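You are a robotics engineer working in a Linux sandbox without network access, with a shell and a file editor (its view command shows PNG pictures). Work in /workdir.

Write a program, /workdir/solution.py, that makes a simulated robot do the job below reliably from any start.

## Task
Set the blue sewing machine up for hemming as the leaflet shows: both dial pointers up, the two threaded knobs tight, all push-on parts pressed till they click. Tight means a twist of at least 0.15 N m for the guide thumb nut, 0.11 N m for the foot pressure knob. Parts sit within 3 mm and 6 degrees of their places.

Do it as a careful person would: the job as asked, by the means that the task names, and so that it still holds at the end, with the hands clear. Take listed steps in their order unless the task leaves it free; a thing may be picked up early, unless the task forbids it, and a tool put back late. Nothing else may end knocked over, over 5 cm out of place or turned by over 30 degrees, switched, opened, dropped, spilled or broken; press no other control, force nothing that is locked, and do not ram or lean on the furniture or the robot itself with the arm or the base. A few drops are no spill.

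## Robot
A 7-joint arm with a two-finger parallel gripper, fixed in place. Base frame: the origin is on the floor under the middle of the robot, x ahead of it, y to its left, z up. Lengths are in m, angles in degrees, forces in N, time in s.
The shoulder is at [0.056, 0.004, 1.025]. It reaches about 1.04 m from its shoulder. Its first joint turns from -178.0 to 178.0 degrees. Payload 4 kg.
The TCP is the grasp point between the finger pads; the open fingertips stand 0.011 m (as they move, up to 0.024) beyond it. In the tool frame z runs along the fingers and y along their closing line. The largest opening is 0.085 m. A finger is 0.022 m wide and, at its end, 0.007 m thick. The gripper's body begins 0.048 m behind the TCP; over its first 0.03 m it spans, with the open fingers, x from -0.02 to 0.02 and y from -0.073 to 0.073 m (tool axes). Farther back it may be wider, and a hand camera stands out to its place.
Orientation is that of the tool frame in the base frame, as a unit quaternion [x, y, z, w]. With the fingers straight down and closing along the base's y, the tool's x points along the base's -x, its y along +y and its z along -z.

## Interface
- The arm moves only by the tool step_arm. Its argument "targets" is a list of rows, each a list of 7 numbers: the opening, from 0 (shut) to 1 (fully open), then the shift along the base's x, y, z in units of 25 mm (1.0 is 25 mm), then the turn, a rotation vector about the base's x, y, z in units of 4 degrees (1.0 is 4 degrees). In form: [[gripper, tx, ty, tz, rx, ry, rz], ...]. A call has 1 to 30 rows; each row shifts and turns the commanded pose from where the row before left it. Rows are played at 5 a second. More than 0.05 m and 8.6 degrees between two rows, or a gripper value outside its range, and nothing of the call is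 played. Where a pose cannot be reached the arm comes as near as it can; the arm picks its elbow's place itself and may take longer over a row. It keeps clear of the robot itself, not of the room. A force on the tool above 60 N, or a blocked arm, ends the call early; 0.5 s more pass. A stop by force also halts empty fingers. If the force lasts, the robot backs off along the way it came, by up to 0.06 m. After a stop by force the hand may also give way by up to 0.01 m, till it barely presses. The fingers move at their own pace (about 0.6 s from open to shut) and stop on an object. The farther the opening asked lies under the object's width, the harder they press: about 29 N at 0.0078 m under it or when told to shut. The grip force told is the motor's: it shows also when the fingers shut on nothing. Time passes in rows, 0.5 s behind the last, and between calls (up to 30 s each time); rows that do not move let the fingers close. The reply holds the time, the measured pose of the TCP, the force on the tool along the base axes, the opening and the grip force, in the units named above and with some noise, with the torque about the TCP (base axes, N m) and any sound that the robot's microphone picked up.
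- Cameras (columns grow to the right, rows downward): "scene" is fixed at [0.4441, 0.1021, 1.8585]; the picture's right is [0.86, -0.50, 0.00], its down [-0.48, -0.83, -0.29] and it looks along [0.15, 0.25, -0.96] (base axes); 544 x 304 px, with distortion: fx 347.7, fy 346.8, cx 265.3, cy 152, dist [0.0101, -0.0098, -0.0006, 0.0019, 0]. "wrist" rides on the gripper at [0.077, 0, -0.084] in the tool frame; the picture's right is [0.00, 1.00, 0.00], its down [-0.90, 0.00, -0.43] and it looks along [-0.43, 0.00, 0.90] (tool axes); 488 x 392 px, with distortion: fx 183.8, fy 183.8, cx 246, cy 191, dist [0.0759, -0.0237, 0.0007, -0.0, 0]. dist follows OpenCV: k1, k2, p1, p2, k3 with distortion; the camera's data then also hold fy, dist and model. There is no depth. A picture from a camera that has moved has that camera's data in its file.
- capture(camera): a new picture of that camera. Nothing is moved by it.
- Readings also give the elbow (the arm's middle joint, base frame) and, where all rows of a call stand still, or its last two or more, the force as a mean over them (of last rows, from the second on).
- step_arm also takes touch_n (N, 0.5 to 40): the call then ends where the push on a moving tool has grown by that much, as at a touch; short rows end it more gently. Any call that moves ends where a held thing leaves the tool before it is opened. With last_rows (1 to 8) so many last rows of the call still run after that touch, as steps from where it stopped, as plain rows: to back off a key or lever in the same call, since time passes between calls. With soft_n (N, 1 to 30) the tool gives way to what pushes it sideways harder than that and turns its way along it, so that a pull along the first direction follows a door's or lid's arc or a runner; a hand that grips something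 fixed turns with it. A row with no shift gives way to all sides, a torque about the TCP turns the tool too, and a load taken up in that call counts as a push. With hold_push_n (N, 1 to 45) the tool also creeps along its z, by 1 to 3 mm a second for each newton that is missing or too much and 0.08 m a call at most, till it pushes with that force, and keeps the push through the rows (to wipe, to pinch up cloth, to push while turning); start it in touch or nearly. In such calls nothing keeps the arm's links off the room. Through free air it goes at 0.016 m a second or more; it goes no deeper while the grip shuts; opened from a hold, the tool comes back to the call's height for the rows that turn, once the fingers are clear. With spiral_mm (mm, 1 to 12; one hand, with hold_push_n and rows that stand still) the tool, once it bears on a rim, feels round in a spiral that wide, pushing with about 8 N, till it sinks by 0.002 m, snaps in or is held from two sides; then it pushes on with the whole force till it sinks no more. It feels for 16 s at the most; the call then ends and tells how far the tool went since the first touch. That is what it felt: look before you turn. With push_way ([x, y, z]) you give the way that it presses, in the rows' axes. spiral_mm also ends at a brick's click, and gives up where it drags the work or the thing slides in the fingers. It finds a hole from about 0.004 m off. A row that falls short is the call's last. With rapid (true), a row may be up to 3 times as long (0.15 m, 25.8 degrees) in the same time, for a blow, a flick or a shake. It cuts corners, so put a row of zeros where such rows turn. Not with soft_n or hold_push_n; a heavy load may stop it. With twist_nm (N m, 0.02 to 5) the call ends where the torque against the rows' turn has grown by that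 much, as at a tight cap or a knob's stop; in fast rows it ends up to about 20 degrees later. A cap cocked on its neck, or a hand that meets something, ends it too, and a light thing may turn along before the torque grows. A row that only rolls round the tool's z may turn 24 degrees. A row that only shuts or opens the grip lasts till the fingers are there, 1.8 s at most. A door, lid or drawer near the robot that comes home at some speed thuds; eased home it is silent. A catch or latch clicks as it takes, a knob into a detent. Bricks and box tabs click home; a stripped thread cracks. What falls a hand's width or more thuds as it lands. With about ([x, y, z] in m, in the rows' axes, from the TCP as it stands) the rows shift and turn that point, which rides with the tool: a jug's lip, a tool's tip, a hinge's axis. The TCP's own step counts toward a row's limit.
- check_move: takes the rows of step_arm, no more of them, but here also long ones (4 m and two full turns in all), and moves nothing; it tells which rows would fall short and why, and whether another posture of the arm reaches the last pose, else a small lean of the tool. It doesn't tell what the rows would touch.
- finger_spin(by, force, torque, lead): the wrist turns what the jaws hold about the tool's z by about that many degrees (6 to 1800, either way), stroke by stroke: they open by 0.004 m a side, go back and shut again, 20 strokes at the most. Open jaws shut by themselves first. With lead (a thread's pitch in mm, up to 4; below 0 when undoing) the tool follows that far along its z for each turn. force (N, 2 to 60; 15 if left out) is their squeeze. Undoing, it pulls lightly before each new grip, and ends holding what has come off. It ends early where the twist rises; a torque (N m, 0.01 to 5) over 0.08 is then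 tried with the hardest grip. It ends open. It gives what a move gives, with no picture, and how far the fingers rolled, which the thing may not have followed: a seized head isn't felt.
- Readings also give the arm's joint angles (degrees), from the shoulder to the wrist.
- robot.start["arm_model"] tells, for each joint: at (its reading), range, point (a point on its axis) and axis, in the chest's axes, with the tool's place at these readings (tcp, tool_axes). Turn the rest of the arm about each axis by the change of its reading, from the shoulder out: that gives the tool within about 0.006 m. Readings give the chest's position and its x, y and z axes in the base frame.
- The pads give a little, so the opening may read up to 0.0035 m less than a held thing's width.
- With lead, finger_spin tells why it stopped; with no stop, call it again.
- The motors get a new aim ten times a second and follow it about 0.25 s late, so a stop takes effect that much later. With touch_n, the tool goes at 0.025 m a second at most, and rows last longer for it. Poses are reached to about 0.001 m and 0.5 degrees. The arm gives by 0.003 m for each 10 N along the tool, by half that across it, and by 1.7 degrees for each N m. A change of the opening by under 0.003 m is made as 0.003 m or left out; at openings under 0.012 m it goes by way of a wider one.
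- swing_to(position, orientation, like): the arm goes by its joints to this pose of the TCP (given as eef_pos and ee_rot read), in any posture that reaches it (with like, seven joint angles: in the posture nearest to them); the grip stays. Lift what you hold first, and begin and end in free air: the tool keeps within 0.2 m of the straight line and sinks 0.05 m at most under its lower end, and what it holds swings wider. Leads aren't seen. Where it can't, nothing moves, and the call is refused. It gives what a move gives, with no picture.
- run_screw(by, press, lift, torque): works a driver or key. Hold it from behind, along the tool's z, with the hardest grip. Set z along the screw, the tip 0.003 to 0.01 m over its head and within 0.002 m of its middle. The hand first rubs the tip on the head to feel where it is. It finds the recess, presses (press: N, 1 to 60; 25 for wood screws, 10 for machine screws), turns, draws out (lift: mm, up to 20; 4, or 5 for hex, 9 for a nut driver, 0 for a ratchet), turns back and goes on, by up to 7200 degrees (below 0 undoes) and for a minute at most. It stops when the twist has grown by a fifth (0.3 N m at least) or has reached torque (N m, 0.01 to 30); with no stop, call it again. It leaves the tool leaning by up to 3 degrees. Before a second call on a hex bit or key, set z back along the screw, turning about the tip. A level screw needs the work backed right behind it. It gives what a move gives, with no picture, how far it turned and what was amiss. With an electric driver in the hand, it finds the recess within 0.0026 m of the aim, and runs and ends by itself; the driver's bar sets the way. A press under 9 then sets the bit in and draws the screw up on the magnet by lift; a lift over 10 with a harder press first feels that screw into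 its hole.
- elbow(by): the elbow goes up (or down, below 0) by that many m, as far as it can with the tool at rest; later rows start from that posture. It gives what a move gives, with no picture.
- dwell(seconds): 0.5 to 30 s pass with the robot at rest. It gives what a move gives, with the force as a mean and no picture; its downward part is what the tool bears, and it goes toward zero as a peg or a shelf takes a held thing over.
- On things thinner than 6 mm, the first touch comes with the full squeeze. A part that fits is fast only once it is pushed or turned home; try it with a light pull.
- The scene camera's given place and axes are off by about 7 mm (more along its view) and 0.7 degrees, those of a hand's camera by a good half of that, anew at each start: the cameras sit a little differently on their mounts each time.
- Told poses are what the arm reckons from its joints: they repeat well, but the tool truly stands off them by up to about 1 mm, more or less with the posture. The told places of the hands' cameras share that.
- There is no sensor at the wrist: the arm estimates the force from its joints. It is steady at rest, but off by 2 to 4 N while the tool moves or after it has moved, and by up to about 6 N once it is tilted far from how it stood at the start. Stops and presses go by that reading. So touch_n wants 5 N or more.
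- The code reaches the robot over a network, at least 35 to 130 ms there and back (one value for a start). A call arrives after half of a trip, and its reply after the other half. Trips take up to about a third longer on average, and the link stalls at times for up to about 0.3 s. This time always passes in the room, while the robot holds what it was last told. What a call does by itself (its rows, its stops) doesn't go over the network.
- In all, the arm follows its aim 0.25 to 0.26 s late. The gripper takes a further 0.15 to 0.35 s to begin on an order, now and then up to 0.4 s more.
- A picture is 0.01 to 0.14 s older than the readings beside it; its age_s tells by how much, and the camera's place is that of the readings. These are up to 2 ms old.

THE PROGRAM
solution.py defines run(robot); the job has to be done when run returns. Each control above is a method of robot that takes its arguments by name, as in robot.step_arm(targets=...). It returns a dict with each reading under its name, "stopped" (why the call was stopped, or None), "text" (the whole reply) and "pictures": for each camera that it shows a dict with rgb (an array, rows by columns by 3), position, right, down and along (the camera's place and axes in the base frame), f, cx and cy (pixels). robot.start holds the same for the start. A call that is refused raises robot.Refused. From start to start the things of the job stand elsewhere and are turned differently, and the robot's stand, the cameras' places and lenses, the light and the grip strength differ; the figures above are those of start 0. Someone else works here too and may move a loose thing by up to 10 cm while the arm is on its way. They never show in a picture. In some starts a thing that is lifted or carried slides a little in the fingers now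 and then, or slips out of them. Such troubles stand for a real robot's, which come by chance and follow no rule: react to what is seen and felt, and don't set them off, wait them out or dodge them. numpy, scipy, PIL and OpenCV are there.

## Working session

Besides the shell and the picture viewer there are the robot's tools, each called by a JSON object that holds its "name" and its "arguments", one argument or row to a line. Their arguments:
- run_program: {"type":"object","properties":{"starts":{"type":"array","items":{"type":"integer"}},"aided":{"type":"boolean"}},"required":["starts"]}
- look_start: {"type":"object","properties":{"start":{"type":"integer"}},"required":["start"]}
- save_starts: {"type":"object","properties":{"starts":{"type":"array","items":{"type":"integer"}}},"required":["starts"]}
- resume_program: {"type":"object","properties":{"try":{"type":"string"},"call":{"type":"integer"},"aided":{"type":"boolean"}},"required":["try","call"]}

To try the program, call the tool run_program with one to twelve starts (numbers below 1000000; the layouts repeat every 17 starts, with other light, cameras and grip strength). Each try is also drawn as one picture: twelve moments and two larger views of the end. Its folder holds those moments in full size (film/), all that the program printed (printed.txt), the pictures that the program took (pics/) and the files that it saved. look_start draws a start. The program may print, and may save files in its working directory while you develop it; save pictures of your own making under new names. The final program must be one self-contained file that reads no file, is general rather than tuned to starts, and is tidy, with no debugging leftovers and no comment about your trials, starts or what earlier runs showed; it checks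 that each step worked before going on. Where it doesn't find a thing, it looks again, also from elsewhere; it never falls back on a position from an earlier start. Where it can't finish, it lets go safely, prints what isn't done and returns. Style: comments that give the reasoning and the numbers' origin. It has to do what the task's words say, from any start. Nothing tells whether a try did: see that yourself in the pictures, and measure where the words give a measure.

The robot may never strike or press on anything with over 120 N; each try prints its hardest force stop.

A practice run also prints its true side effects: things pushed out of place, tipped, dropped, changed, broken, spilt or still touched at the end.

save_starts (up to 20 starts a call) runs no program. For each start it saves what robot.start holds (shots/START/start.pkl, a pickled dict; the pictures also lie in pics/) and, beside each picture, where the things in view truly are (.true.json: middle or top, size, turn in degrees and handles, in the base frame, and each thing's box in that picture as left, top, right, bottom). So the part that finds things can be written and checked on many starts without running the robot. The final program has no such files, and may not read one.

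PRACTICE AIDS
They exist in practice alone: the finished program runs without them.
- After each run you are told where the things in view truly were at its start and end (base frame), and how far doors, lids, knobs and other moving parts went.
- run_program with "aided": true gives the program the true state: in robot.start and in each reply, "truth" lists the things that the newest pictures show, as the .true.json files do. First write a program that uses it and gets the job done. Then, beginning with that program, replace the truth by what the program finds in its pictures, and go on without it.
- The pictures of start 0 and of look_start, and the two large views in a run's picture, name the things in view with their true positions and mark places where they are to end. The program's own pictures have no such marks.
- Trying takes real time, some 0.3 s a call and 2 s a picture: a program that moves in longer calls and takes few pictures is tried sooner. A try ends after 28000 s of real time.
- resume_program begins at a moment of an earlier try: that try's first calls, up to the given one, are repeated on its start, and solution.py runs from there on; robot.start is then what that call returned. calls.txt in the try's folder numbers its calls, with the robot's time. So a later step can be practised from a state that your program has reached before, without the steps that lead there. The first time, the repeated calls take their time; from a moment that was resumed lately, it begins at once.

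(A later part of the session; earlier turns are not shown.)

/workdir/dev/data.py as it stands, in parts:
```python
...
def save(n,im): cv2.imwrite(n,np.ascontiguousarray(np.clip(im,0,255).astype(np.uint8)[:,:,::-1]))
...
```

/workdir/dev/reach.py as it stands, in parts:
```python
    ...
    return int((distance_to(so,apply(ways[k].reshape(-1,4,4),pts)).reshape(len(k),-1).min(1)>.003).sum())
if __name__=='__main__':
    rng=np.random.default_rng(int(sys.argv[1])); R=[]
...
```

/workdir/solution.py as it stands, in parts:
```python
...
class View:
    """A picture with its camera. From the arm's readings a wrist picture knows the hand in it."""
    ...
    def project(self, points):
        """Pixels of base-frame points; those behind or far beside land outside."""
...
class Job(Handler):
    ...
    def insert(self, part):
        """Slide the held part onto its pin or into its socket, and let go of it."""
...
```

```bash
cd /workdir && ls runs/045_start1000/pics | head -8; ls runs/045_start1000/pics/*wrist.png | wc -l; cat $(ls runs/045_start1000/pics/*wrist.json | head -1); echo; grep -n capture runs/045_start1000/calls.txt | sed -n 28,60p; cat src/e_parts.py
```

```text
000_scene.json
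000_scene.png
000_wrist.json
000_wrist.png
001_scene.json
001_scene.png
010_wrist.json
010_wrist.png
147
{"position": [0.1185, -0.3219, 1.2456], "right": [-0.0007, 1.0, -0.0007], "down": [0.9024, 0.0009, 0.431], "along": [0.431, -0.0004, -0.9024], "f": 183.8, "cx": 246.0, "cy": 191.0, "fy": 183.8, "dist": [0.0759, -0.0237, 0.0007, -0.0, 0], "model": "radial", "age_s": 0.019}
530:530 937.2 s capture
567:567 998.4 s capture
783:783 1438.3 s capture
818:818 1507.6 s capture
853:853 1575.3 s capture
890:890 1647.5 s capture
918:918 1699.0 s capture
930:930 1720.3 s capture
940:940 1738.6 s capture
944:944 1743.9 s capture
949:949 1751.8 s capture
958:958 1767.3 s capture
965:965 1776.8 s capture
972:972 1786.6 s capture
978:978 1793.4 s capture
984:984 1803.2 s capture
995:995 1822.5 s capture
998:998 1826.2 s capture
1005:1005 1835.4 s capture
1011:1011 1841.8 s capture
1016:1016 1846.8 s capture
1022:1022 1854.0 s capture
1030:1030 1868.5 s capture
1040:1040 1886.6 s capture
1046:1046 1893.8 s capture
1053:1053 1903.4 s capture
1062:1062 1921.5 s capture
1067:1067 1927.0 s capture
1072:1072 1933.1 s capture
1079:1079 1945.6 s capture
1089:1089 1961.7 s capture
1096:1096 1971.1 s capture
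1103:1103 1981.2 s capture


# ---------------------------------------------------------------- the parts
# A part's frame stands under its middle as it lies there, z up.

@dataclass
class Look:
    """What a part looks like."""
    edges: np.ndarray  # its outline
    top: float  # height of the face by which it is sought
    face: np.ndarray  # points of that face
    colour: tuple  # usual value and spread of each of the `shades` there
    hole: float = 0.0  # log of the brightness in its middle against that of the face
    turns: int = 0  # after how many degrees its outline repeats; 0 if it is round
    depth: float = 0.007  # how far under `top` its edges count in a search
    bulky: bool = False  # its outline is a silhouette, which changes with the point of view


# Redness, yellowness and lightness against the table, as medians over many pictures.
BLACK = ((-0.05, -0.05, -0.8), (0.12, 0.08, 0.55))
CREAM = ((-0.03, 0.02, 0.4), (0.08, 0.05, 0.45))
IVORY = ((-0.03, 0.12, 0.4), (0.08, 0.04, 0.45))
STEEL = ((-0.08, -0.04, 0.3), (0.08, 0.035, 0.55))
BRASS = ((0.15, 0.58, 0.1), (0.1, 0.17, 0.6))
AMBER = ((0.2, 0.9, 0.0), (0.12, 0.35, 0.5))
RED = ((0.9, -0.62, -0.4), (0.22, 0.2, 0.4))
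BLUE = ((-0.29, -0.32, -0.75), (0.12, 0.12, 0.45))


def round_look(radius, top, colour, bore=0.0, hole=0.0, more=(), contrast=ANY, foot=False):
    """A round part with a flat top, perhaps with a bore. Where top and side are of one
    shade, the edge of its `foot` shows better than the near edge of its top."""
    rings = ([ring(radius, z, contrast=contrast) for z in (top, 0)[:1 + foot]]
             + [ring(bore, top)] * bool(bore) + list(more))
    return Look(np.vstack(rings), top, ring((radius + bore) / 2, top)[:, 0], colour, hole)


def dial_look(colour):
    pointer = polygon([(0.0035, -0.005), (0.02, 0), (0.0035, 0.005)], 0.018, DARKER, 0.0015)
    return replace(round_look(0.021, 0.018, colour, more=[pointer]), turns=360)


def flat_look(x, y, top, colour, more, turns, step=0.004):
    """A part with a rectangular top."""
    face = rectangle(np.add(x, (0.004, -0.004)), np.add(y, (0.004, -0.004)), top)[:, 0]
    return Look(np.vstack([rectangle(x, y, top, step=step), *more]), top, face, colour, np.nan, turns)


ALL_ROUND = tuple(range(-180, 180, 15))
LEANS = (0, -12, 12, -24, 24, -36, 36, -48)


@dataclass(frozen=True)
class Hold:
    """Where the fingers take a part."""
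    width: float  # between the pads
    low: float  # height of the lowest fingertip
    sides: tuple = ALL_ROUND  # azimuths from which the hand may come
    x: float = 0.0
    play: float = 0.006  # how far the pads may be set off along their width
    on_corner: bool = False  # a leaning hand has its lowest corner right on the axis

    def grasps(self, lean, aside):
        """The tool pose for each side. The more the hand leans, the nearer the pads'
        lowest corner comes to the part's axis, so that they keep a long contact."""
        pose, side = pointing_down(0.0, lean), np.sign(lean)
        offset = FINGER_HALF * np.cos(np.radians(lean)) * max(0, 1 - abs(lean) / 50) * (not self.on_corner)
        corner = apply(pose, [side * FINGER_HALF, 0, fingertip(self.width)])
        pose = shift([side * offset + aside, 0, self.low] - corner) @ pose
        return shift(self.x * X) @ turn(Z, np.array(self.sides, float)) @ pose


@dataclass(eq=False)
class Part:
    name: str
    shape: list  # solids
    look: Look
    seat: np.ndarray = None  # where it belongs, in the machine's frame
    entry: float = 0.0  # how far before its seat it meets its pin or socket
    holds: tuple = ()  # the first serves to fit it, the others only to move it
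    leans: tuple = LEANS  # of the hand, for fitting it
    rests: float = 0.0  # height of its foot over the table, where it lies
    drop: float = 0.0  # it is let go this much early: over a narrow well, or on top of its thread
    clicks: bool = False
    twist: float = 0.0  # N m, if it is screwed on
    feel: tuple = None  # x and z of the spot where a fingertip can feel that it is seated
    falls: tuple = (90, 180)  # tilts about its y at which it rests, and looks other than upright
    waist: tuple = None  # x, z and width of the place where it is taken when it has fallen
    shiny: tuple = ()  # the solids that glint when it lies; their rims are lost in reflections
    inner: np.ndarray = field(default_factory=lambda: np.eye(4))  # see `fallen`

    @property
    def keyed(self):
        return self.look.turns > 0

    @cached_property
    def points(self):
        return cloud(self.shape)

    @property
    def middle(self):
        return (self.points.min(0) + self.points.max(0)) / 2

    @property
    def height(self):
        return self.points[:, 2].max()

    @property
    def radius(self):
        return np.linalg.norm(self.points[:, :2], axis=1).max()

    def at(self, pose):
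        return [solid.placed(pose) for solid in self.shape]

    def outline(self, eye):
        """Its edges as seen from a point of its frame."""
        return silhouette(self.shape, eye) if self.look.bulky else self.look.edges


def disc(name, radius, height, look, seat, entry, low, **more):
    usual = dict(holds=(Hold(2 * radius, low),), feel=(0, height), waist=(0, height / 2, 2 * radius))
    return Part(name, look=look, seat=seat, entry=entry,
                **{"shape": [cylinder(radius, (0, height))], **usual, **more})


def reel(radius, core, height, flange):
    return [cylinder(radius, (0, flange)), cylinder(core, (flange, height - flange)),
            cylinder(radius, (height - flange, height))]


def on_top(hole, height):
    return shift([COVER_HOLES[hole], 0.0003, TOP + height])


def on_front(height):
    """A dial's seat: its face to the front and its pointer, the part's x, up."""
    return shift([DIAL_X, FRONT - 0.002, height]) @ turn(X, 90.0) @ turn(Z, 90.0)


CASE = disc("bobbin case", 0.016, 0.0145, round_look(0.016, 0.0145, BLACK, 0.0113, np.nan, foot=True),
            shift([*WELL, 0.036]), 0.015, 0.008, drop=0.0115, feel=(0.0135, 0.0145))
BOBBIN = disc("wound bobbin", 0.0102, 0.012, round_look(0.0102, 0.012, IVORY, 0.0029, -0.6),
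              shift([*WELL, 0.0375]), 0.0135, 0.005, drop=0.0095, falls=(90,))
LID = Part("bobbin cover",
           [box((-0.023, 0.023), (-0.027, 0.027), (0, 0.004)),
            box((-0.002, 0.002), (-0.012, 0.012), (0.004, 0.012))],
           flat_look((-0.023, 0.023), (-0.027, 0.027), 0.004, STEEL, [], 180, 0.003),
           shift([*WELL, WELL_RIM]), 0.004, (Hold(0.004, 0.0055, (-90, 90), play=0),), rests=0.012,
           clicks=True, feel=(0, 0.012), falls=(159, 180), waist=(0, 0.002, 0.054))
GUIDE = Part("hem guide",
             [box((-0.036, 0.039), (-0.011, 0.011), (0, 0.003)),
              box((-0.039, -0.036), (-0.028, 0.028), (0, 0.016))],
             flat_look((-0.036, 0.039), (-0.011, 0.011), 0.003, STEEL,
                       [ring(0.0035, 0.003, 0.0023), ring(0.003, 0.003, 0.0293),
                        rectangle((-0.039, -0.036), (-0.028, 0.028), 0.016)], 360, 0.003),
             shift([STUD[0] - 0.0015, STUD[1], BED]), 0.016,
             (Hold(0.003, 0.005, (-90, 90), -0.0375, 0.012), Hold(0.056, 0.002, (0, 180), -0.0375, 0)),
             feel=(0.041, 0.003), falls=(190,), waist=(-0.0375, 0.008, 0.056))
NUT = disc("guide thumb nut", 0.0115, 0.011, round_look(0.0113, 0.011, BRASS, 0.0033, -0.6, foot=True),
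           shift([*STUD, BED + 0.003]), 0.013, 0.003, leans=(24, 30, -24, -36), drop=0.006, twist=0.15,
           feel=(-0.007, 0.011), falls=(90,))
LENGTH_DIAL = disc("length dial", 0.0215, 0.018, dial_look(RED), on_front(LOWER_SHAFT), 0.011, 0.004,
                   leans=(-24, -36, -48, -60), clicks=True)
STITCH_DIAL = replace(LENGTH_DIAL, name="stitch dial", look=dial_look(CREAM), seat=on_front(UPPER_SHAFT))
HANDWHEEL = disc("small handwheel", 0.0275, 0.022, round_look(0.027, 0.022, CREAM, 0.0115, -0.1),
                 shift([RIGHT + 0.0068, KNOB_STUD[1], UPPER_SHAFT]) @ turn(Y, 90.0), 0.0155, 0.004,
                 leans=(-36, -48, -56, -64), clicks=True)
COVER = Part("top cover", [box((-0.109, 0.109), (-0.028, 0.028), (0, 0.012))],
             flat_look((-0.109, 0.109), (-0.028, 0.028), 0.012, CREAM,
                       [ring(r, 0.012, x + 0.001, contrast=DARKER)
                        for x, r in zip(COVER_HOLES, (0.0065, 0.0055) * 2)], 360, 0.006),
             shift([-0.0014, 0.0003, TOP]), 0.026,
             tuple(Hold(0.056, 0.003, (0, 180), x, 0) for x in (0.028, 0, -0.028)),
             feel=(-0.068, 0.012), falls=())
KNOB = disc("foot pressure knob", 0.0125, 0.018,
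            round_look(0.012, 0.018, BLACK, contrast=DARKER, foot=True),
            shift([*KNOB_STUD, TOP]), 0.011, 0.006, drop=0.006, twist=0.11)
POST = Part("thread guide post",
            [cylinder(0.003, (0, 0.0103)), cylinder(0.008, (0.0103, 0.014)), cylinder(0.004, (0.014, 0.027)),
             cylinder(0.007, (0.027, 0.0335)), cylinder(0.0075, (0.0335, 0.0373))],
            round_look(0.0075, 0.037, STEEL, more=[ring(0.008, 0.014)]),
            on_top(0, 0.002), 0.01, (Hold(0.015, 0.022),), rests=0.008, clicks=True,
            feel=(0, 0.037), falls=(90,), waist=(0, 0.032, 0.015), shiny=(0, 1, 2, 4))
TENSION = disc("tension wheel", 0.0115, 0.014, round_look(0.0113, 0.014, AMBER, foot=True),
               on_top(1, 0.013), 0.007, 0.004, clicks=True)
BARE_BOBBIN = disc("bare steel bobbin", 0.01, 0.012, round_look(0.0101, 0.012, STEEL, 0.0029, -0.6),
                   on_top(3, 0.013), 0.013, 0.002, shape=reel(0.01, 0.005, 0.012, 0.0015),
                   feel=None, falls=(90,), shiny=(0, 1, 2))
SPOOL_PIN = Part("spool pin",
                 [cylinder(0.003, (0, 0.0103)), cylinder(0.009, (0.0103, 0.014)),
                  cylinder(0.0033, (0.014, 0.075)), cylinder(0.002, (0.075, 0.087))],
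                 replace(round_look(0.009, 0.014, CREAM, contrast=LESS_YELLOW), hole=np.nan),
                 on_top(2, 0.002), 0.01, (Hold(0.0065, 0.016, play=0),), rests=0.008, clicks=True,
                 feel=(0, 0.087), falls=(95.5,), waist=(0, 0.03, 0.0065))
FELT = disc("spool felt", 0.016, 0.005, round_look(0.016, 0.005, RED, 0.0038, np.nan, foot=True),
            on_top(2, 0.015), 0.074, 0.0, holds=(Hold(0.032, 0.0003, play=0, on_corner=True),),
            rests=0.012, feel=None, falls=())
SPOOL = Part("hemming thread spool", reel(0.016, 0.0145, 0.056, 0.003),
             round_look(0.016, 0.056, IVORY, 0.0036, -0.6),
             on_top(2, 0.02), 0.069, (Hold(0.032, 0.03), Hold(0.032, 0.042)),
             falls=(90,), waist=(0, 0.028, 0.0305))
CAP = Part("spool cap", [cylinder(0.0167, (0, 0.004)), cylinder(0.0075, (0.004, 0.014))],
           replace(round_look(0.0165, 0.004, BLUE, more=[ring(0.0023, 0.014, contrast=DARKER)]), hole=np.nan),
           on_top(2, 0.076), 0.011, (Hold(0.015, 0.005),), clicks=True,
           feel=(0, 0.014), falls=(132.6, 180), waist=(0, 0.002, 0.0334))

# In the order of the leaflet.
PARTS = (CASE, BOBBIN, LID, GUIDE, NUT, LENGTH_DIAL, STITCH_DIAL, HANDWHEEL, COVER, KNOB,
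         POST, TENSION, BARE_BOBBIN, SPOOL_PIN, FELT, SPOOL, CAP)
DIALS = (LENGTH_DIAL, STITCH_DIAL)
PEGGED = (POST, SPOOL_PIN)  # these two stand only in their holes in the rack
# The rack: a base, a deck with those two holes on its x axis, and pads for the bobbin cover and the felt.
RACK = Part("rack", [box((-0.06, 0.06), (-0.1, 0.02), (0, 0.004)), box((-0.06, 0.06), (-0.02, 0.02), (0, 0.018)),
                     box((-0.0425, -0.0175), (-0.0855, -0.046), (0, 0.012)),
                     box((0.0265, 0.0455), (-0.0755, -0.056), (0, 0.012))], None)


def fallen(part, tilt):
    """A part that has tipped over about its y, described as a part of its own. Its frame
    stands level under the waist, and `inner` is the pose of the true part in it."""
    x, z, width = part.waist
    inner = turn(Y, float(tilt)) @ shift([-x, 0, -z])
    rise = -cloud(part.at(inner))[:, 2].min()
    inner = shift(rise * Z) @ inner
    shape = part.at(inner)
    if tilt == 180 and part is not LID:  # all but the case show their socket underneath
        socket = (0.0033, -0.6) if part is not CASE else (0.0, 0.0)
        look = round_look(width / 2 - 0.0003, part.height, part.look.colour, *socket,
                          foot=part in (CASE, KNOB, TENSION))
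    else:
        edges = np.vstack([glint(shape[k]) for k in part.shiny] or [silhouette(shape, 0.3 * Z)])
        edges = edges[edges[:, 2, 2] > -0.3]  # the lower halves of its rims are hidden
        # Points well inside it show its colour from wherever it is seen.
        core = cloud([Solid(solid.frame, solid.half / 2, solid.rounding / 2) for solid in shape], 0.005)
        look = Look(edges, edges[:, 0, 2].max(), core, part.look.colour, np.nan, 360, 1.0, not part.shiny)
    holds = [Hold(width, max(0.0015, rise - 0.01), (0, 180) if look.turns else ALL_ROUND, play=0)]
    if tilt == 90:  # it can also be moved by its ends
        holds.append(Hold(part.height, holds[0].low, (-90, 90), part.height / 2 - z, 0))
    return replace(part, shape=shape, look=look, holds=tuple(holds), inner=inner, rests=0.0)


STANCES = {part: [part] + [fallen(part, tilt) for tilt in part.falls] for part in PARTS}
```

```bash
cd /workdir && cat src/f_tfinder.py src/d_vision.py
```

```text
# --------------------------------------------------------- finding the parts

CONVINCING = 0.3
SHADES = np.array([[1, -1, 0], [-0.75, 1.75, -1], [1 / 3, 1 / 3, 1 / 3]])


def shades(rgb):
    """Redness, yellowness and lightness, which a change of light only shifts."""
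    return np.log(rgb + 6) @ SHADES.T


def table_shades(views, machine):
    """The bare table round the machine is what the parts' colours are measured against."""
    spots = level_grid(machine, (-0.2, 0.25), (-0.27, 0.15), 0.02).reshape(-1, 3)
    solids = [solid.placed(machine) for solid in MACHINE]
    return np.median(np.vstack([shades(view.sample(view.project(spots)))[view.sees(spots, solids)]
                                for view in views]), 0)


@dataclass
class Sighting:
    part: Part
    pose: np.ndarray
    score: float  # up to 1; see CONVINCING

    @property
    def middle(self):
        return apply(self.pose, self.part.middle)


class Finder:
    """Seeks parts in a level rectangle, in one view or in many at once."""

    STEP = 0.0015

    def __init__(self, views, frame, x, y, solids, table):
        self.views, self.frame, self.solids, self.table = views, frame, solids, table
        self.corner = np.array([x[0], y[0]])
        # Projecting every fourth point is enough; the others are interpolated.
        self.grid = level_grid(frame @ shift([1.5 * self.STEP, 1.5 * self.STEP, 0]), x, y, 4 * self.STEP)
        self.masks = [view.free * view.uncovered(solids, 1) for view in views]
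        self.fields = {}

    def field(self, height):
        """The edges of all views, laid over each other on a level at this height. Only what
        truly is at that height adds up. Angles are doubled, so light and dark count alike."""
        if height not in self.fields:
            total, weights = 0, 0
            grid = self.grid + height * Z
            for view, mask in zip(self.views, self.masks):
                away = np.linalg.norm(view.eye - grid, axis=2)
                steep = np.clip(((view.eye[2] - grid[..., 2]) / away - 0.5) / 0.4, 0, 1)
                layers = np.dstack([view.project(grid), steep / away ** 2, away / view.focal[0] / self.STEP])
                layers = cv2.resize(layers.astype(np.float32), None, fx=4, fy=4)
                pixels, weight, coarseness = layers[..., :2], layers[..., 2], layers[..., 3]
                level = np.log(view.sample(pixels, cv2.GaussianBlur(view.rgb, (0, 0), 0.6)) + 12)
                dx, dy = (cv2.Sobel(level, -1, *order, scale=1 / 8) for order in ((1, 0), (0, 1)))
                doubled = np.dstack([(dx * dx - dy * dy).sum(2), 2 * (dx * dy).sum(2)])
                faint = (0.05 / np.maximum(coarseness, 1)) ** 2
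                weight = weight * (view.sample(pixels, mask) > 0.99)
                doubled *= (view.sample(pixels, view.news) / (np.linalg.norm(doubled, axis=2) + faint))[..., None]
                total += doubled * weight[..., None]
                weights += weight
            self.fields[height] = total / np.maximum(weights, 0.5)[..., None]
        return self.fields[height]

    def candidates(self, part, foot, count):
        """The poses at which the edges best follow the outline of the part's top."""
        look = part.look
        edges = look.edges[np.abs(look.edges[:, 0, 2] - look.top) < look.depth]
        under = np.trunc((look.top - edges[:, 0, 2]) / 0.007) * 0.009
        levels = np.round((foot + look.top - under) / 0.003) * 0.003
        half = int(part.radius / self.STEP) + 2
        best, best_yaw = np.full(self.field(levels[0]).shape[:2], -1.0), 0.0
        for yaw in np.arange(0, look.turns or 1, np.degrees(0.003 / part.radius)):
            fit = 0
            for level in set(levels):
                turned = moved(turn(Z, yaw), edges[levels == level])
                columns, rows = (np.round(turned[:, 0, :2] / self.STEP).astype(int) + half).T
                twice = 2 * np.radians(heading(turned[:, 1]) + 90)
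                kernel = np.zeros((2 * half + 1, 2 * half + 1, 2), np.float32)
                np.add.at(kernel, (rows, columns), np.c_[np.cos(twice), np.sin(twice)] / len(edges))
                fit += sum(cv2.filter2D(self.field(level)[..., k], -1, kernel[..., k],
                                        borderType=cv2.BORDER_CONSTANT) for k in (0, 1))
            best_yaw, best = np.where(fit > best, yaw, best_yaw), np.maximum(best, fit)
        rows, columns = np.nonzero((best == cv2.dilate(best, np.ones((9, 9)))) & (best > 0.15))
        return [self.frame @ flat_pose(*self.corner + self.STEP * np.array([columns[k], rows[k]]),
                                       foot, best_yaw[rows[k], columns[k]])
                for k in np.argsort(-best[rows, columns])[:count]]

    def search(self, part, foot, count=10):
        sightings = [judge(part, pose, self.views, self.solids, self.table)
                     for pose in self.candidates(part, foot, count)]
        return sorted(sightings, key=lambda sighting: -sighting.score)


def strangeness(part, pose, views, solids, table):
    """How unlike the part's colours those at this pose are, in squared spreads."""
    look, costs, holes = part.look, [], []
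    points = apply(pose, np.vstack([look.top * Z, look.face]))
    # The face may be in shadow or in a glare, where the picture's channels run into their limit.
    usual, spread = np.array(look.colour)
    gains = np.arange(-1.5, 2.01, 0.1)
    full = table + usual + gains[:, None] * Z
    expected = shades(np.clip(np.exp(full @ inverse(SHADES).T) - 6, 0, 253))
    left = np.linalg.norm(expected[:, :2], axis=1) / np.linalg.norm(full[:, :2], axis=1)
    tolerance = np.maximum(np.minimum(left, 1)[:, None] * spread * [1, 1, 0], [0.05, 0.03, 0.1])
    for view in views:
        seen, rgb = view.sees(points, solids), view.sample(view.project(points))
        if seen.mean() > 0.25:
            face = shades(np.median(rgb[1:][seen[1:]], 0))
            misses = (face - expected) / tolerance
            costs.append(min(30, ((misses ** 2).sum(1) + (gains / spread[2]) ** 2).min()))
            holes += [shades(rgb[0])[2] - face[2]] * int(seen[0])
    hole = np.nan_to_num(max(np.median(holes), -0.7) - look.hole) if holes else 0.0
    return np.mean(costs or 30) + (hole / 0.22) ** 2


def judge(part, pose, views, solids, table, leaning=False):
    """Lay a part's outline on the views, and score outline and colours together.
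    A part that may be `leaning` on something is free to rise and tilt as well."""
    views = [view for view in views if angle_between(view.eye - pose[:3, 3], pose[:3, 2]) < 58]
    views = sorted(views, key=lambda view: np.linalg.norm(view.eye - pose[:3, 3]))
    solids = [solid for solid in solids if solid.distance(pose[:3, 3]) < 0.25]
    views = [view for view in views if view.sees(apply(pose, part.look.face[::3]), solids).mean() > 0.25]
    if strangeness(part, pose, views, solids, table) > 25:
        return Sighting(part, pose, 0.0)
    moves = freedom(0.004, 0.004, 0.006 * leaning, 0.15 * leaning, 0.15 * leaning, 0.1 * part.keyed)
    for reaches in ((7, 5), (4, 2.5), (2.5, 1.5)) if leaning else ((2.5, 1.5),):
        pose, share = align(views[:4], part.outline, pose, moves, solids + part.at(pose), reaches)
    return Sighting(part, pose, share * np.exp(-strangeness(part, pose, views, solids, table) / 16))


def assign(sightings):
    """Give each part the sighting that suits all of them best: no two parts in one place."""
    parts = list(dict.fromkeys(sighting.part for sighting in sightings))
    spots, chosen = [], {}
    for sighting in sorted(sightings, key=lambda sighting: -sighting.score):
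        near = [np.linalg.norm(sighting.pose[:2, 3] - spot) < 0.012 for spot in spots] + [True]
        if near.index(True) == len(spots):
            spots.append(sighting.pose[:2, 3])
        chosen.setdefault((parts.index(sighting.part), near.index(True)), sighting)
    worth = np.zeros((len(parts), len(spots)))
    for pair, sighting in chosen.items():
        worth[pair] = np.log(max(sighting.score / CONVINCING, 1))
    return {chosen[pair].part: chosen[pair].pose
            for pair in zip(*linear_sum_assignment(worth, maximize=True)) if worth[pair] > 0}


# ------------------------------------------------------------------- vision
# An outline is an n x 4 x 3 array. For each of its points it holds the place, the
# direction of the edge, the outward direction, and the weights of red, green and
# blue by which the inside exceeds the outside (all zero where that is not known).

ANY, DARKER, LIGHTER = (0, 0, 0), (-0.6, -0.6, -0.6), (0.6, 0.6, 0.6)
LESS_BLUE, LESS_YELLOW = (1, 0, -1), (-0.5, 0, 1)


def outline(points, along, out, contrast):
    return np.stack(np.broadcast_arrays(points, unit(along), unit(out), np.array(contrast, float)), 1)


def ring(radius, z, x=0.0, y=0.0, contrast=ANY):
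    count = int(np.clip(radius / 0.0004, 10, 48))
    out = turn(Z, np.arange(count) * 360 / count)[:, :3, 0]
    return outline([x, y, z] + radius * out, np.cross(Z, out), out, contrast)


def line(a, b, out, contrast=ANY, step=0.004):
    a, b = np.array(a, float), np.array(b, float)
    count = max(3, int(np.linalg.norm(b - a) / step))
    return outline(a + (np.arange(count)[:, None] + 1) / (count + 1) * (b - a), b - a, out, contrast)


def polygon(corners, z, contrast=ANY, step=0.004):
    """A level outline through corners that run anticlockwise."""
    corners = np.c_[corners, np.full(len(corners), z)]
    return np.vstack([line(a, b, np.cross(b - a, Z), contrast, step)
                      for a, b in zip(corners, np.roll(corners, -1, 0))])


def rectangle(x, y, z, contrast=ANY, step=0.004):
    return polygon([(x[0], y[0]), (x[1], y[0]), (x[1], y[1]), (x[0], y[1])], z, contrast, step)


def moved(pose, edges):
    edges = edges.copy()
    edges[:, :3] = edges[:, :3] @ pose[:3, :3].T
    edges[:, 0] += pose[:3, 3]
    return edges


def contour(solid, eye):
    """The outline of a solid as seen from `eye`: a box's edges, or a cylinder's rims and flanks."""
    x, y, z = solid.half
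    if solid.rounding:
        eye = apply(inverse(solid.frame), eye)
        aside = np.degrees(np.arccos(x / max(x, np.hypot(*eye[:2]))))
        corners = x * turn(Z, heading(eye) + np.array([-aside, aside]))[:, :3, 0]
        edges = [ring(x, -z), ring(x, z)]
    else:
        corners = np.array([(-x, -y, 0), (x, -y, 0), (x, y, 0), (-x, y, 0)])
        edges = [polygon(corners[:, :2], height, step=0.003) for height in (-z, z)]
    if z > 0.003:
        edges += [line(corner - z * Z, corner + z * Z, corner, step=0.002) for corner in corners]
    return moved(solid.frame, np.vstack(edges))


def silhouette(solids, eye):
    """Those edges of a thing that stand against its background, as seen from `eye`."""
    edges = np.vstack([contour(solid, eye) for solid in solids])
    sight = unit(edges[:, 0] - eye)
    aside = 0.0008 * unit(np.cross(edges[:, 1], sight))
    rays = edges[:, 0] + np.arange(-0.04, 0.04, 0.0015)[:, None, None] * sight
    one, other = (distance_to(solids, rays + offset).min(0) < 0.0002 for offset in (aside, -aside))
    return edges[one != other]


def glint(solid):
    """The bright band along the top of a shiny cylinder that lies along x."""
    (x, _, z), (radius, _, half) = solid.frame[:3, 3], solid.half
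    return rectangle((x - half, x + half), (-0.55 * radius, 0.55 * radius), z + 0.9 * radius, LIGHTER, 0.0015)


class View:
    """A picture with its camera. From the arm's readings a wrist picture knows the hand in it."""

    def __init__(self, picture, reading=None, mount=np.eye(4)):
        self.rgb = picture["rgb"].astype(np.float32)
        self.focal = np.array([picture["f"], picture.get("fy", picture["f"])])
        self.centre = np.array([picture["cx"], picture["cy"]])
        self.dist = np.array(picture.get("dist", np.zeros(5)))
        self.told = shift(picture["position"])
        axes = np.array([picture["right"], picture["down"], picture["along"]]).T
        self.told[:3, :3] = Rotation.from_matrix(axes).as_matrix()
        self.hand = []
        if reading:
            # Counting from the TCP's reading keeps seeing and moving in one frame.
            self.tool = self.told @ inverse(CAMERA)
            self.tool[:3, 3] = reading["eef_pos"]
            self.told, self.posture = self.tool @ CAMERA, np.array(reading["joint angles"])
            gap = reading["finger_gap"]
            self.hand = [solid.placed(self.tool) for solid in fingers(gap) + hand_body(gap)]
        self.news = np.ones(self.rgb.shape[:2], np.float32)  # where edges count; see `compare`
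        self.seat(mount)

    def seat(self, mount):
        """Correct the camera's told pose by how it truly sits on its mount."""
        self.pose = self.told @ mount
        self.eye = self.pose[:3, 3]
        self.mask = None

    @property
    def free(self):
        """The pixels that the hand does not hide."""
        if self.mask is None:
            self.mask = self.uncovered(self.hand, 4)
        return self.mask

    def uncovered(self, solids, margin):
        """A mask of the pixels on which none of the solids shows."""
        covered = np.zeros(self.rgb.shape[:2], np.uint8)
        for solid in solids:
            points = solid.points(max(0.008, solid.half.max() / 6))
            points = points[(points - self.eye) @ self.pose[:3, 2] > 0.02]
            if len(points):
                cv2.fillConvexPoly(covered, cv2.convexHull(self.project(points).astype(np.int32)), 1)
        free = 1 - cv2.dilate(covered, np.ones((2 * margin + 1,) * 2)).astype(np.float32)
        free[:3] = free[-3:] = free[:, :3] = free[:, -3:] = 0
        return free

    def compare(self, earlier, anyway):
        """Let only those edges count that are new since an earlier picture from the same place,
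        or that lie on the solids `anyway`. The arm comes back to within two pixels."""
        now, then = (np.log(cv2.GaussianBlur(view.rgb, (0, 0), 1.0) + 12) for view in (self, earlier))
        now, near = now - np.median(now - then), np.ones((5, 5))
        changed = np.maximum(now - cv2.dilate(then, near), cv2.erode(then, near) - now).max(2) > 0.07
        self.news = np.maximum(cv2.dilate(np.float32(changed), np.ones((7, 7))), 1 - self.uncovered(anyway, 4))

    def project(self, points):
        """Pixels of base-frame points; those behind or far beside land outside."""
        local = (points - self.eye) @ self.pose[:3, :3]
        flat = local[..., :2] / np.maximum(local[..., 2:], 1e-3)
        r2 = np.minimum((flat ** 2).sum(-1, keepdims=True), 3.0)
        k1, k2, p1, p2, k3 = self.dist
        cross = 2 * flat[..., :1] * flat[..., 1:]
        bent = (flat * (1 + r2 * (k1 + r2 * (k2 + r2 * k3)))
                + cross * [p1, p2] + (r2 + 2 * np.minimum(flat ** 2, 3.0)) * [p2, p1])
        return bent * self.focal + self.centre

    def sample(self, pixels, image=None, method=cv2.INTER_LINEAR):
        grid = np.clip(pixels, -99, 9999).reshape(len(pixels), -1, 2).astype(np.float32)
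        values = cv2.remap(self.rgb if image is None else image, grid, None, method)
        return values.reshape(pixels.shape[:-1] + values.shape[2:])

    def sees(self, points, solids=()):
        """Which points are in the picture, and hidden neither by the hand nor by a solid."""
        seen = self.sample(self.project(points), self.free) > 0.99
        if seen.any() and len(solids):
            away = np.r_[0.002:0.02:0.003, 0.02:0.3:0.012][:, None, None]
            towards = self.eye - points[seen]
            rays = points[seen] + away * unit(towards)
            before = away[..., 0] < np.linalg.norm(towards, axis=-1)
            seen[seen] = ~((distance_to(solids, rays) < -0.0006) & before).any(0)
        return seen

    def trace(self, edges, reach):
        """Look across each outline point for the strongest edge within `reach` pixels.
        Gives its pixel, the normal there, and how clearly (0 to 1) it runs as it should."""
        at = self.project(edges[:, 0])
        along = unit(self.project(edges[:, 0] + 1e-4 * edges[:, 1]) - at)
        normal = along[:, ::-1] * [1, -1]
        outward = self.project(edges[:, 0] + 1e-4 * edges[:, 2]) - at
        normal *= np.where((normal * outward).sum(1, keepdims=True) < 0, -1, 1)
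        steps = np.arange(-reach - 1, reach + 1.01, 0.25)
        grid = (at[:, None, None] + steps[:, None, None] * normal[:, None, None]
                + np.array([[-0.8], [0], [0.8]]) * along[:, None, None])
        profile = self.sample(grid, method=cv2.INTER_CUBIC).mean(2)
        drop = (profile[:, :-6] - profile[:, 6:]) / (profile.mean(1, keepdims=True) + 12)
        strength = np.where(edges[:, 3].any(1)[:, None], np.einsum("nsc,nc->ns", drop, edges[:, 3]),
                            np.linalg.norm(drop, axis=2))
        peak = strength[:, 1:-1].argmax(1) + 1
        low, top, high = (strength[np.arange(len(at)), peak + k] for k in (-1, 0, 1))
        between = np.clip(0.5 * (low - high) / np.minimum(low - 2 * top + high, -1e-9), -1, 1)
        found = at + (steps[peak + 3] + 0.25 * between)[:, None] * normal
        ends = self.sample(found[:, None] + np.array([[-0.75], [0.75]]) * along[:, None])
        lengthwise = np.linalg.norm((ends[:, 0] - ends[:, 1]) / (ends.mean(1) + 12), axis=1)
        clear = np.clip(1 - (2 * lengthwise ** 2 + 0.05 ** 2) / np.maximum(top, 0.01) ** 2, 0, 1)
        return found, normal, clear * (top >= np.maximum(low, high)) * self.sample(found, self.news)


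def fit_edges(scene, spread, reaches):
    """Find the unknowns for which the outlines of `scene(unknowns)`, pairs of view and
    outline, lie on the pictures' edges. `spread` is how far each may be from zero.
    Gives the unknowns and, for each pair, the share of points that lie on an edge."""
    values, probes = np.zeros(len(spread)), np.diag(spread) / 100
    for reach in reaches:
        traced = [view.trace(edges, reach) for view, edges in scene(values)]

        def gaps(values):
            return [((view.project(edges[:, 0]) - at) * normal).sum(1)
                    for (view, edges), (at, normal, _) in zip(scene(values), traced)]

        gap, clear = np.concatenate(gaps(values)), np.concatenate([trace[2] for trace in traced])
        slopes = np.array([np.concatenate(gaps(values + probe)) - gap for probe in probes]).T * 100
        change = np.zeros(len(spread))
        for _ in range(8):
            # Points that caught a wrong edge lose their weight; a pixel is good to about 0.5.
            weight = 4 * clear / (1 + ((gap + slopes @ change) / max(0.4, reach / 4)) ** 2)
            change = -np.linalg.solve(slopes.T * weight @ slopes + np.eye(len(spread)),
                                      slopes.T * weight @ gap + values / spread)
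        values = values + change * spread
    return values, np.array([np.mean(np.sqrt(trace[2]) * np.exp(-gap ** 4))
                             for gap, trace in zip(gaps(values), traced)])


def freedom(*spreads):
    """The moves for `align`: shifts along and turns (radians) about a thing's own axes."""
    return np.diag(spreads)[np.flatnonzero(spreads)]


def align(views, outline_from, pose, moves, solids=(), reaches=(2.5, 1.5)):
    """Lay a thing's outline, which may depend on where it is seen from, on the pictures. `moves`
    are the likely changes of its pose. Gives the pose and the share of the outline that fits."""
    shown = [(view, outline_from(apply(inverse(pose), view.eye))) for view in views]
    shown = [(view, edges[view.sees(moved(pose, edges)[:, 0], solids)]) for view, edges in shown]
    shown = [(view, seen) for view, seen in shown if len(seen) >= 6]
    if not shown:
        return pose, 0.0

    def scene(values):
        return [(view, moved(pose @ nudge(values @ moves), seen)) for view, seen in shown]

    values, shares = fit_edges(scene, np.ones(len(moves)), reaches)
    return pose @ nudge(values @ moves), np.average(shares, weights=[len(seen) for _, seen in shown])
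```

```bash
cd /workdir && cat > dev/cr.py <<'EOF'
# cr.py run start x y z half first last : crops round a base point from a clean run's pics -> v/a.png
import sys,glob,json,os; sys.path.insert(0,'.')
from solution import *
from PIL import Image
def load(f):
    p=json.load(open(f[:-4]+'.json')); p['rgb']=np.array(Image.open(f).convert('RGB')); return p
def pics(run,start,a=0,b=1e9):
    fs=[(int(os.path.basename(f).split('_')[0]),f) for f in glob.glob(f'runs/{run}_start{start}/pics/*_wrist.png')]
    return [(n,load(f)) for n,f in sorted(fs) if a<=n<=b]
if __name__=='__main__':
    run,start=sys.argv[1:3]; P=np.array(sys.argv[3:6],float); half=float(sys.argv[6]); out=[]
    for n,p in pics(run,start,int(sys.argv[7]),int(sys.argv[8])):
        v=View(p); u=v.project(P[None])[0]; d=np.linalg.norm(v.eye-P)
        if not(0<u[0]<488 and 0<u[1]<330) or d>0.45: continue
        s=110/(half/d*184); M=np.array([[s,0,110-s*u[0]],[0,s,110-s*u[1]]]); im=cv2.warpAffine(p['rgb'],M,(220,220),flags=cv2.INTER_CUBIC)
        cv2.putText(im,f'{n} {d:.2f}',(3,14),0,.5,(255,255,0),1); out.append(im)
    out=out[:24]; out+=[out[0]*0]*(-len(out)%6)
    Image.fromarray(np.vstack([np.hstack(out[i:i+6]) for i in range(0,len(out),6)])).save('v/a.png')
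EOF
python3 dev/cr.py 045 1000 0.347 -0.054 0.76 0.07 915 1120; sed -n 912,945p runs/045_start1000/calls.txt
```

```text
912 1689.9 s swing_to
913 1692.2 s swing_to
914 1694.5 s swing_to
915 1696.6 s swing_to
916 1697.8 s step_arm
917 1698.9 s dwell
918 1699.0 s capture
919 1701.4 s step_arm
920 1702.6 s step_arm
921 1703.8 s step_arm
922 1706.6 s step_arm
923 1709.6 s swing_to
924 1711.0 s step_arm
925 1713.6 s swing_to
926 1715.7 s swing_to
927 1717.7 s swing_to
928 1719.2 s step_arm
929 1720.2 s dwell
930 1720.3 s capture
931 1723.4 s swing_to
932 1725.9 s swing_to
933 1728.3 s swing_to
934 1730.8 s swing_to
935 1733.3 s swing_to
936 1735.8 s swing_to
937 1736.6 s step_arm
938 1737.4 s step_arm
939 1738.5 s dwell
940 1738.6 s capture
941 1740.8 s swing_to
942 1742.7 s swing_to
943 1743.8 s dwell
944 1743.9 s capture
945 1745.6 s step_arm
```

View /workdir/v/a.png

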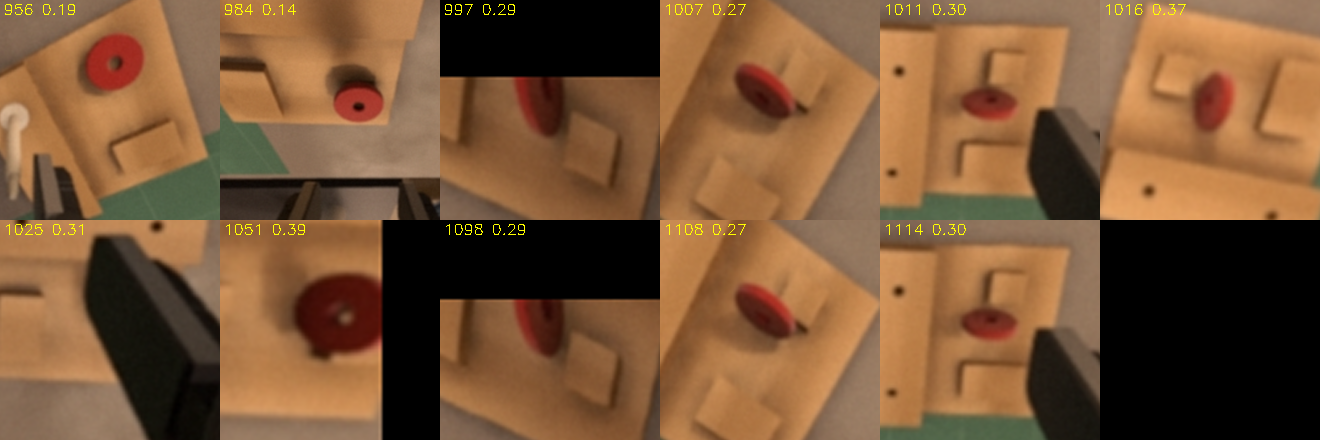

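View /workdir/runs/045_start1011/film.png

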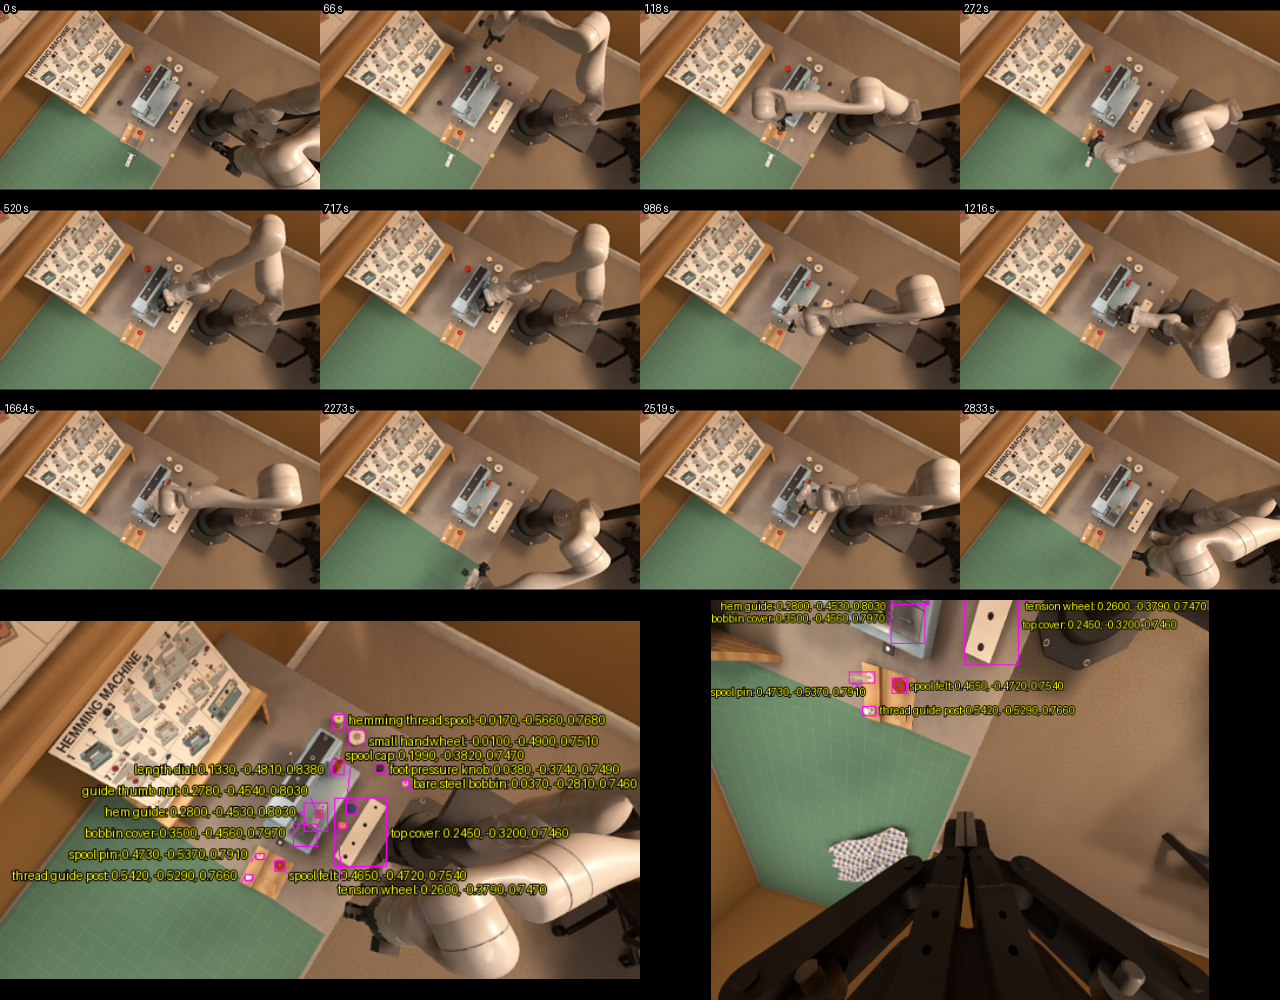

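```bash
cd /workdir && grep capture runs/045_start1011/calls.txt | awk '{printf "%s:%s ",$1,$2}'; echo; ls runs/045_start1011/pics/*wrist.png | xargs -n1 basename | cut -d_ -f1 | sort -n | tr '\n' ' '; cat runs/045_start1011/printed.txt
```

```text
1:0.1 10:14.5 15:21.8 19:27.8 23:32.6 28:38.9 33:44.6 38:51.0 43:56.7 49:63.5 52:67.3 55:71.4 60:76.1 65:83.2 72:93.0 79:104.9 93:131.4 103:167.1 138:221.8 169:263.6 196:307.5 215:333.8 250:387.0 456:789.7 471:815.0 491:858.3 509:885.9 520:905.7 534:931.9 540:939.0 545:953.4 551:961.3 556:966.8 561:973.9 566:982.1 571:987.8 574:992.3 579:998.4 582:1005.7 587:1011.8 592:1017.3 597:1023.4 602:1031.0 608:1037.1 615:1046.1 621:1058.3 626:1063.7 631:1068.5 636:1073.5 641:1080.8 647:1088.2 652:1092.7 657:1097.9 663:1131.4 669:1138.7 677:1150.0 684:1161.1 697:1207.7 719:1246.6 731:1270.7 739:1285.9 743:1291.3 750:1309.9 753:1315.1 758:1321.1 763:1327.5 769:1359.0 783:1384.7 791:1399.8 797:1406.7 804:1423.9 810:1431.5 815:1437.3 819:1443.5 824:1450.9 828:1455.9 832:1460.3 835:1464.6 839:1471.9 844:1477.8 849:1483.4 854:1488.9 857:1495.4 864:1506.7 872:1518.4 879:1529.7 887:1540.1 894:1548.4 902:1558.6 910:1571.1 915:1576.3 919:1581.6 927:1594.8 932:1631.7 935:1636.2 940:1641.8 945:1647.8 950:1656.5 953:1661.1 958:1666.6 963:1673.2 976:1712.9 997:1750.3 1009:1774.5 1019:1791.3 1025:1797.9 1028:1809.9 1034:1817.9 1038:1822.6 1042:1828.6 1047:1836.6 1052:1842.3 1057:1848.1 1061:1852.7 1066:1860.0 1070:1865.0 1074:1869.4 1079:1874.5 1087:1887.5 1095:1898.4 1102:1907.4 1111:1920.0 1116:1925.2 1123:1933.2 1129:1939.3 1137:1952.1 1142:1956.7 1147:1962.7 1153:1973.5 1160:2005.9 1165:2011.9 1170:2017.4 1175:2023.2 1185:2056.7 1207:2095.3 1221:2121.2 1229:2132.7 1235:2139.2 1240:2154.1 1244:2160.5 1249:2166.2 1253:2172.5 1258:2181.2 1263:2187.6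 1268:2193.4 1273:2199.7 1278:2208.3 1283:2214.6 1287:2219.6 1292:2225.4 1298:2237.4 1305:2246.3 1313:2257.0 1319:2262.8 1324:2268.2 1330:2275.7 1334:2280.3 1341:2292.1 1346:2296.7 1352:2303.6 1360:2317.6 1367:2353.9 1372:2360.1 1377:2366.0 1382:2372.4 1385:2380.1 1388:2384.4 1393:2390.0 1397:2395.0 1406:2417.2 1420:2442.8 1430:2459.6 1434:2464.7 1439:2481.8 1444:2488.7 1449:2494.9 1454:2501.1 1457:2509.1 1462:2514.8 1467:2520.5 1472:2526.3 1477:2534.6 1482:2540.3 1487:2546.4 1492:2552.2 1500:2565.1 1507:2575.4 1514:2584.4 1523:2597.2 1529:2603.6 1536:2612.2 1544:2623.3 1552:2637.1 1557:2643.0 1561:2648.4 1569:2661.5 1576:2696.9 1581:2702.9 1584:2707.3 1589:2713.2 1594:2723.2 1598:2728.3 1603:2734.2 1608:2739.9 1614:2777.2 1624:2821.0 
000 012 018 023 028 034 040 046 052 059 063 067 072 078 087 096 113 125 165 199 229 249 287 506 522 543 561 573 587 594 599 605 610 615 620 626 629 634 637 642 647 652 657 663 671 677 682 687 692 697 703 708 714 720 726 734 742 755 778 790 799 803 810 813 818 823 830 844 852 858 866 872 877 881 886 890 894 897 901 906 911 916 919 927 935 942 950 957 965 973 978 983 991 996 999 1004 1009 1014 1017 1023 1028 1041 1062 1075 1085 1091 1094 1100 1104 1108 1113 1118 1124 1128 1133 1137 1141 1146 1154 1162 1169 1178 1183 1190 1196 1205 1210 1215 1221 1228 1233 1238 1243 1254 1276 1290 1298 1304 1309 1314 1319 1323 1328 1333 1338 1343 1348 1353 1357 1362 1368 1375 1383 1389 1394 1401 1405 1412 1417 1423 1431 1438 1443 1448 1453 1456 1459 1464 1469 1478 1492 1502 1506 1511 1516 1521 1526 1529 1534 1540 1545 1550 1555 1560 1565 1573 1580 1587 1596 1602 1609 1617 1625 1630 1634 1643 1650 1655 1658 1663 1668 1672 1677 1682 1688 1699 stitch dial: it slipped out of the fingers
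stitch dial: the fingers did not get hold of it
stitch dial: the hand cannot get at it
stitch dial: the fingers did not get hold of it
stitch dial: it slipped out of the fingers
stitch dial: the hand cannot get at it
stitch dial: it has shifted
stitch dial: the fingers did not get hold of it
Not done: stitch dial, small handwheel, top cover, foot pressure knob, thread guide post, tension wheel, bare steel bobbin, spool pin, spool felt, hemming thread spool, spool cap
```

```bash
cd /workdir && sed -n 505,535p runs/045_start1011/calls.txt | tr '\n' ';'; python3 - <<'EOF'
import sys; sys.path.insert(0,'dev')
from cr import *
ps=pics('045',1011,540,606)
ims=[]
for n,p in ps[:6]:
    im=p['rgb'].copy(); cv2.putText(im,f'{n}',(3,20),0,.7,(255,255,0),2); ims.append(im); print(n,p['position'])
Image.fromarray(np.vstack([np.hstack(ims[:3]),np.hstack(ims[3:6])])).save('v/a.png')
EOF
```

```text
505 882.7 s step_arm;506 883.4 s step_arm;507 884.8 s step_arm;508 885.9 s dwell;509 885.9 s capture;510 888.7 s swing_to;511 891.0 s swing_to;512 893.4 s swing_to;513 895.9 s swing_to;514 898.3 s swing_to;515 900.6 s swing_to;516 903.0 s swing_to;517 903.8 s step_arm;518 904.5 s step_arm;519 905.6 s dwell;520 905.7 s capture;521 908.7 s swing_to;522 911.0 s swing_to;523 913.4 s swing_to;524 915.7 s swing_to;525 918.1 s swing_to;526 920.4 s swing_to;527 922.8 s swing_to;528 925.1 s swing_to;529 927.4 s swing_to;530 928.8 s step_arm;531 929.6 s step_arm;532 930.7 s step_arm;533 931.8 s dwell;534 931.9 s capture;535 934.3 s swing_to;543 [-0.0435, -0.4565, 0.8669]
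561 [0.3667, -0.3354, 1.0099]
573 [0.328, -0.4145, 1.0891]
587 [0.3571, -0.4763, 1.0095]
594 [0.5866, -0.334, 1.0092]
599 [0.3976, -0.4503, 0.9839]
```

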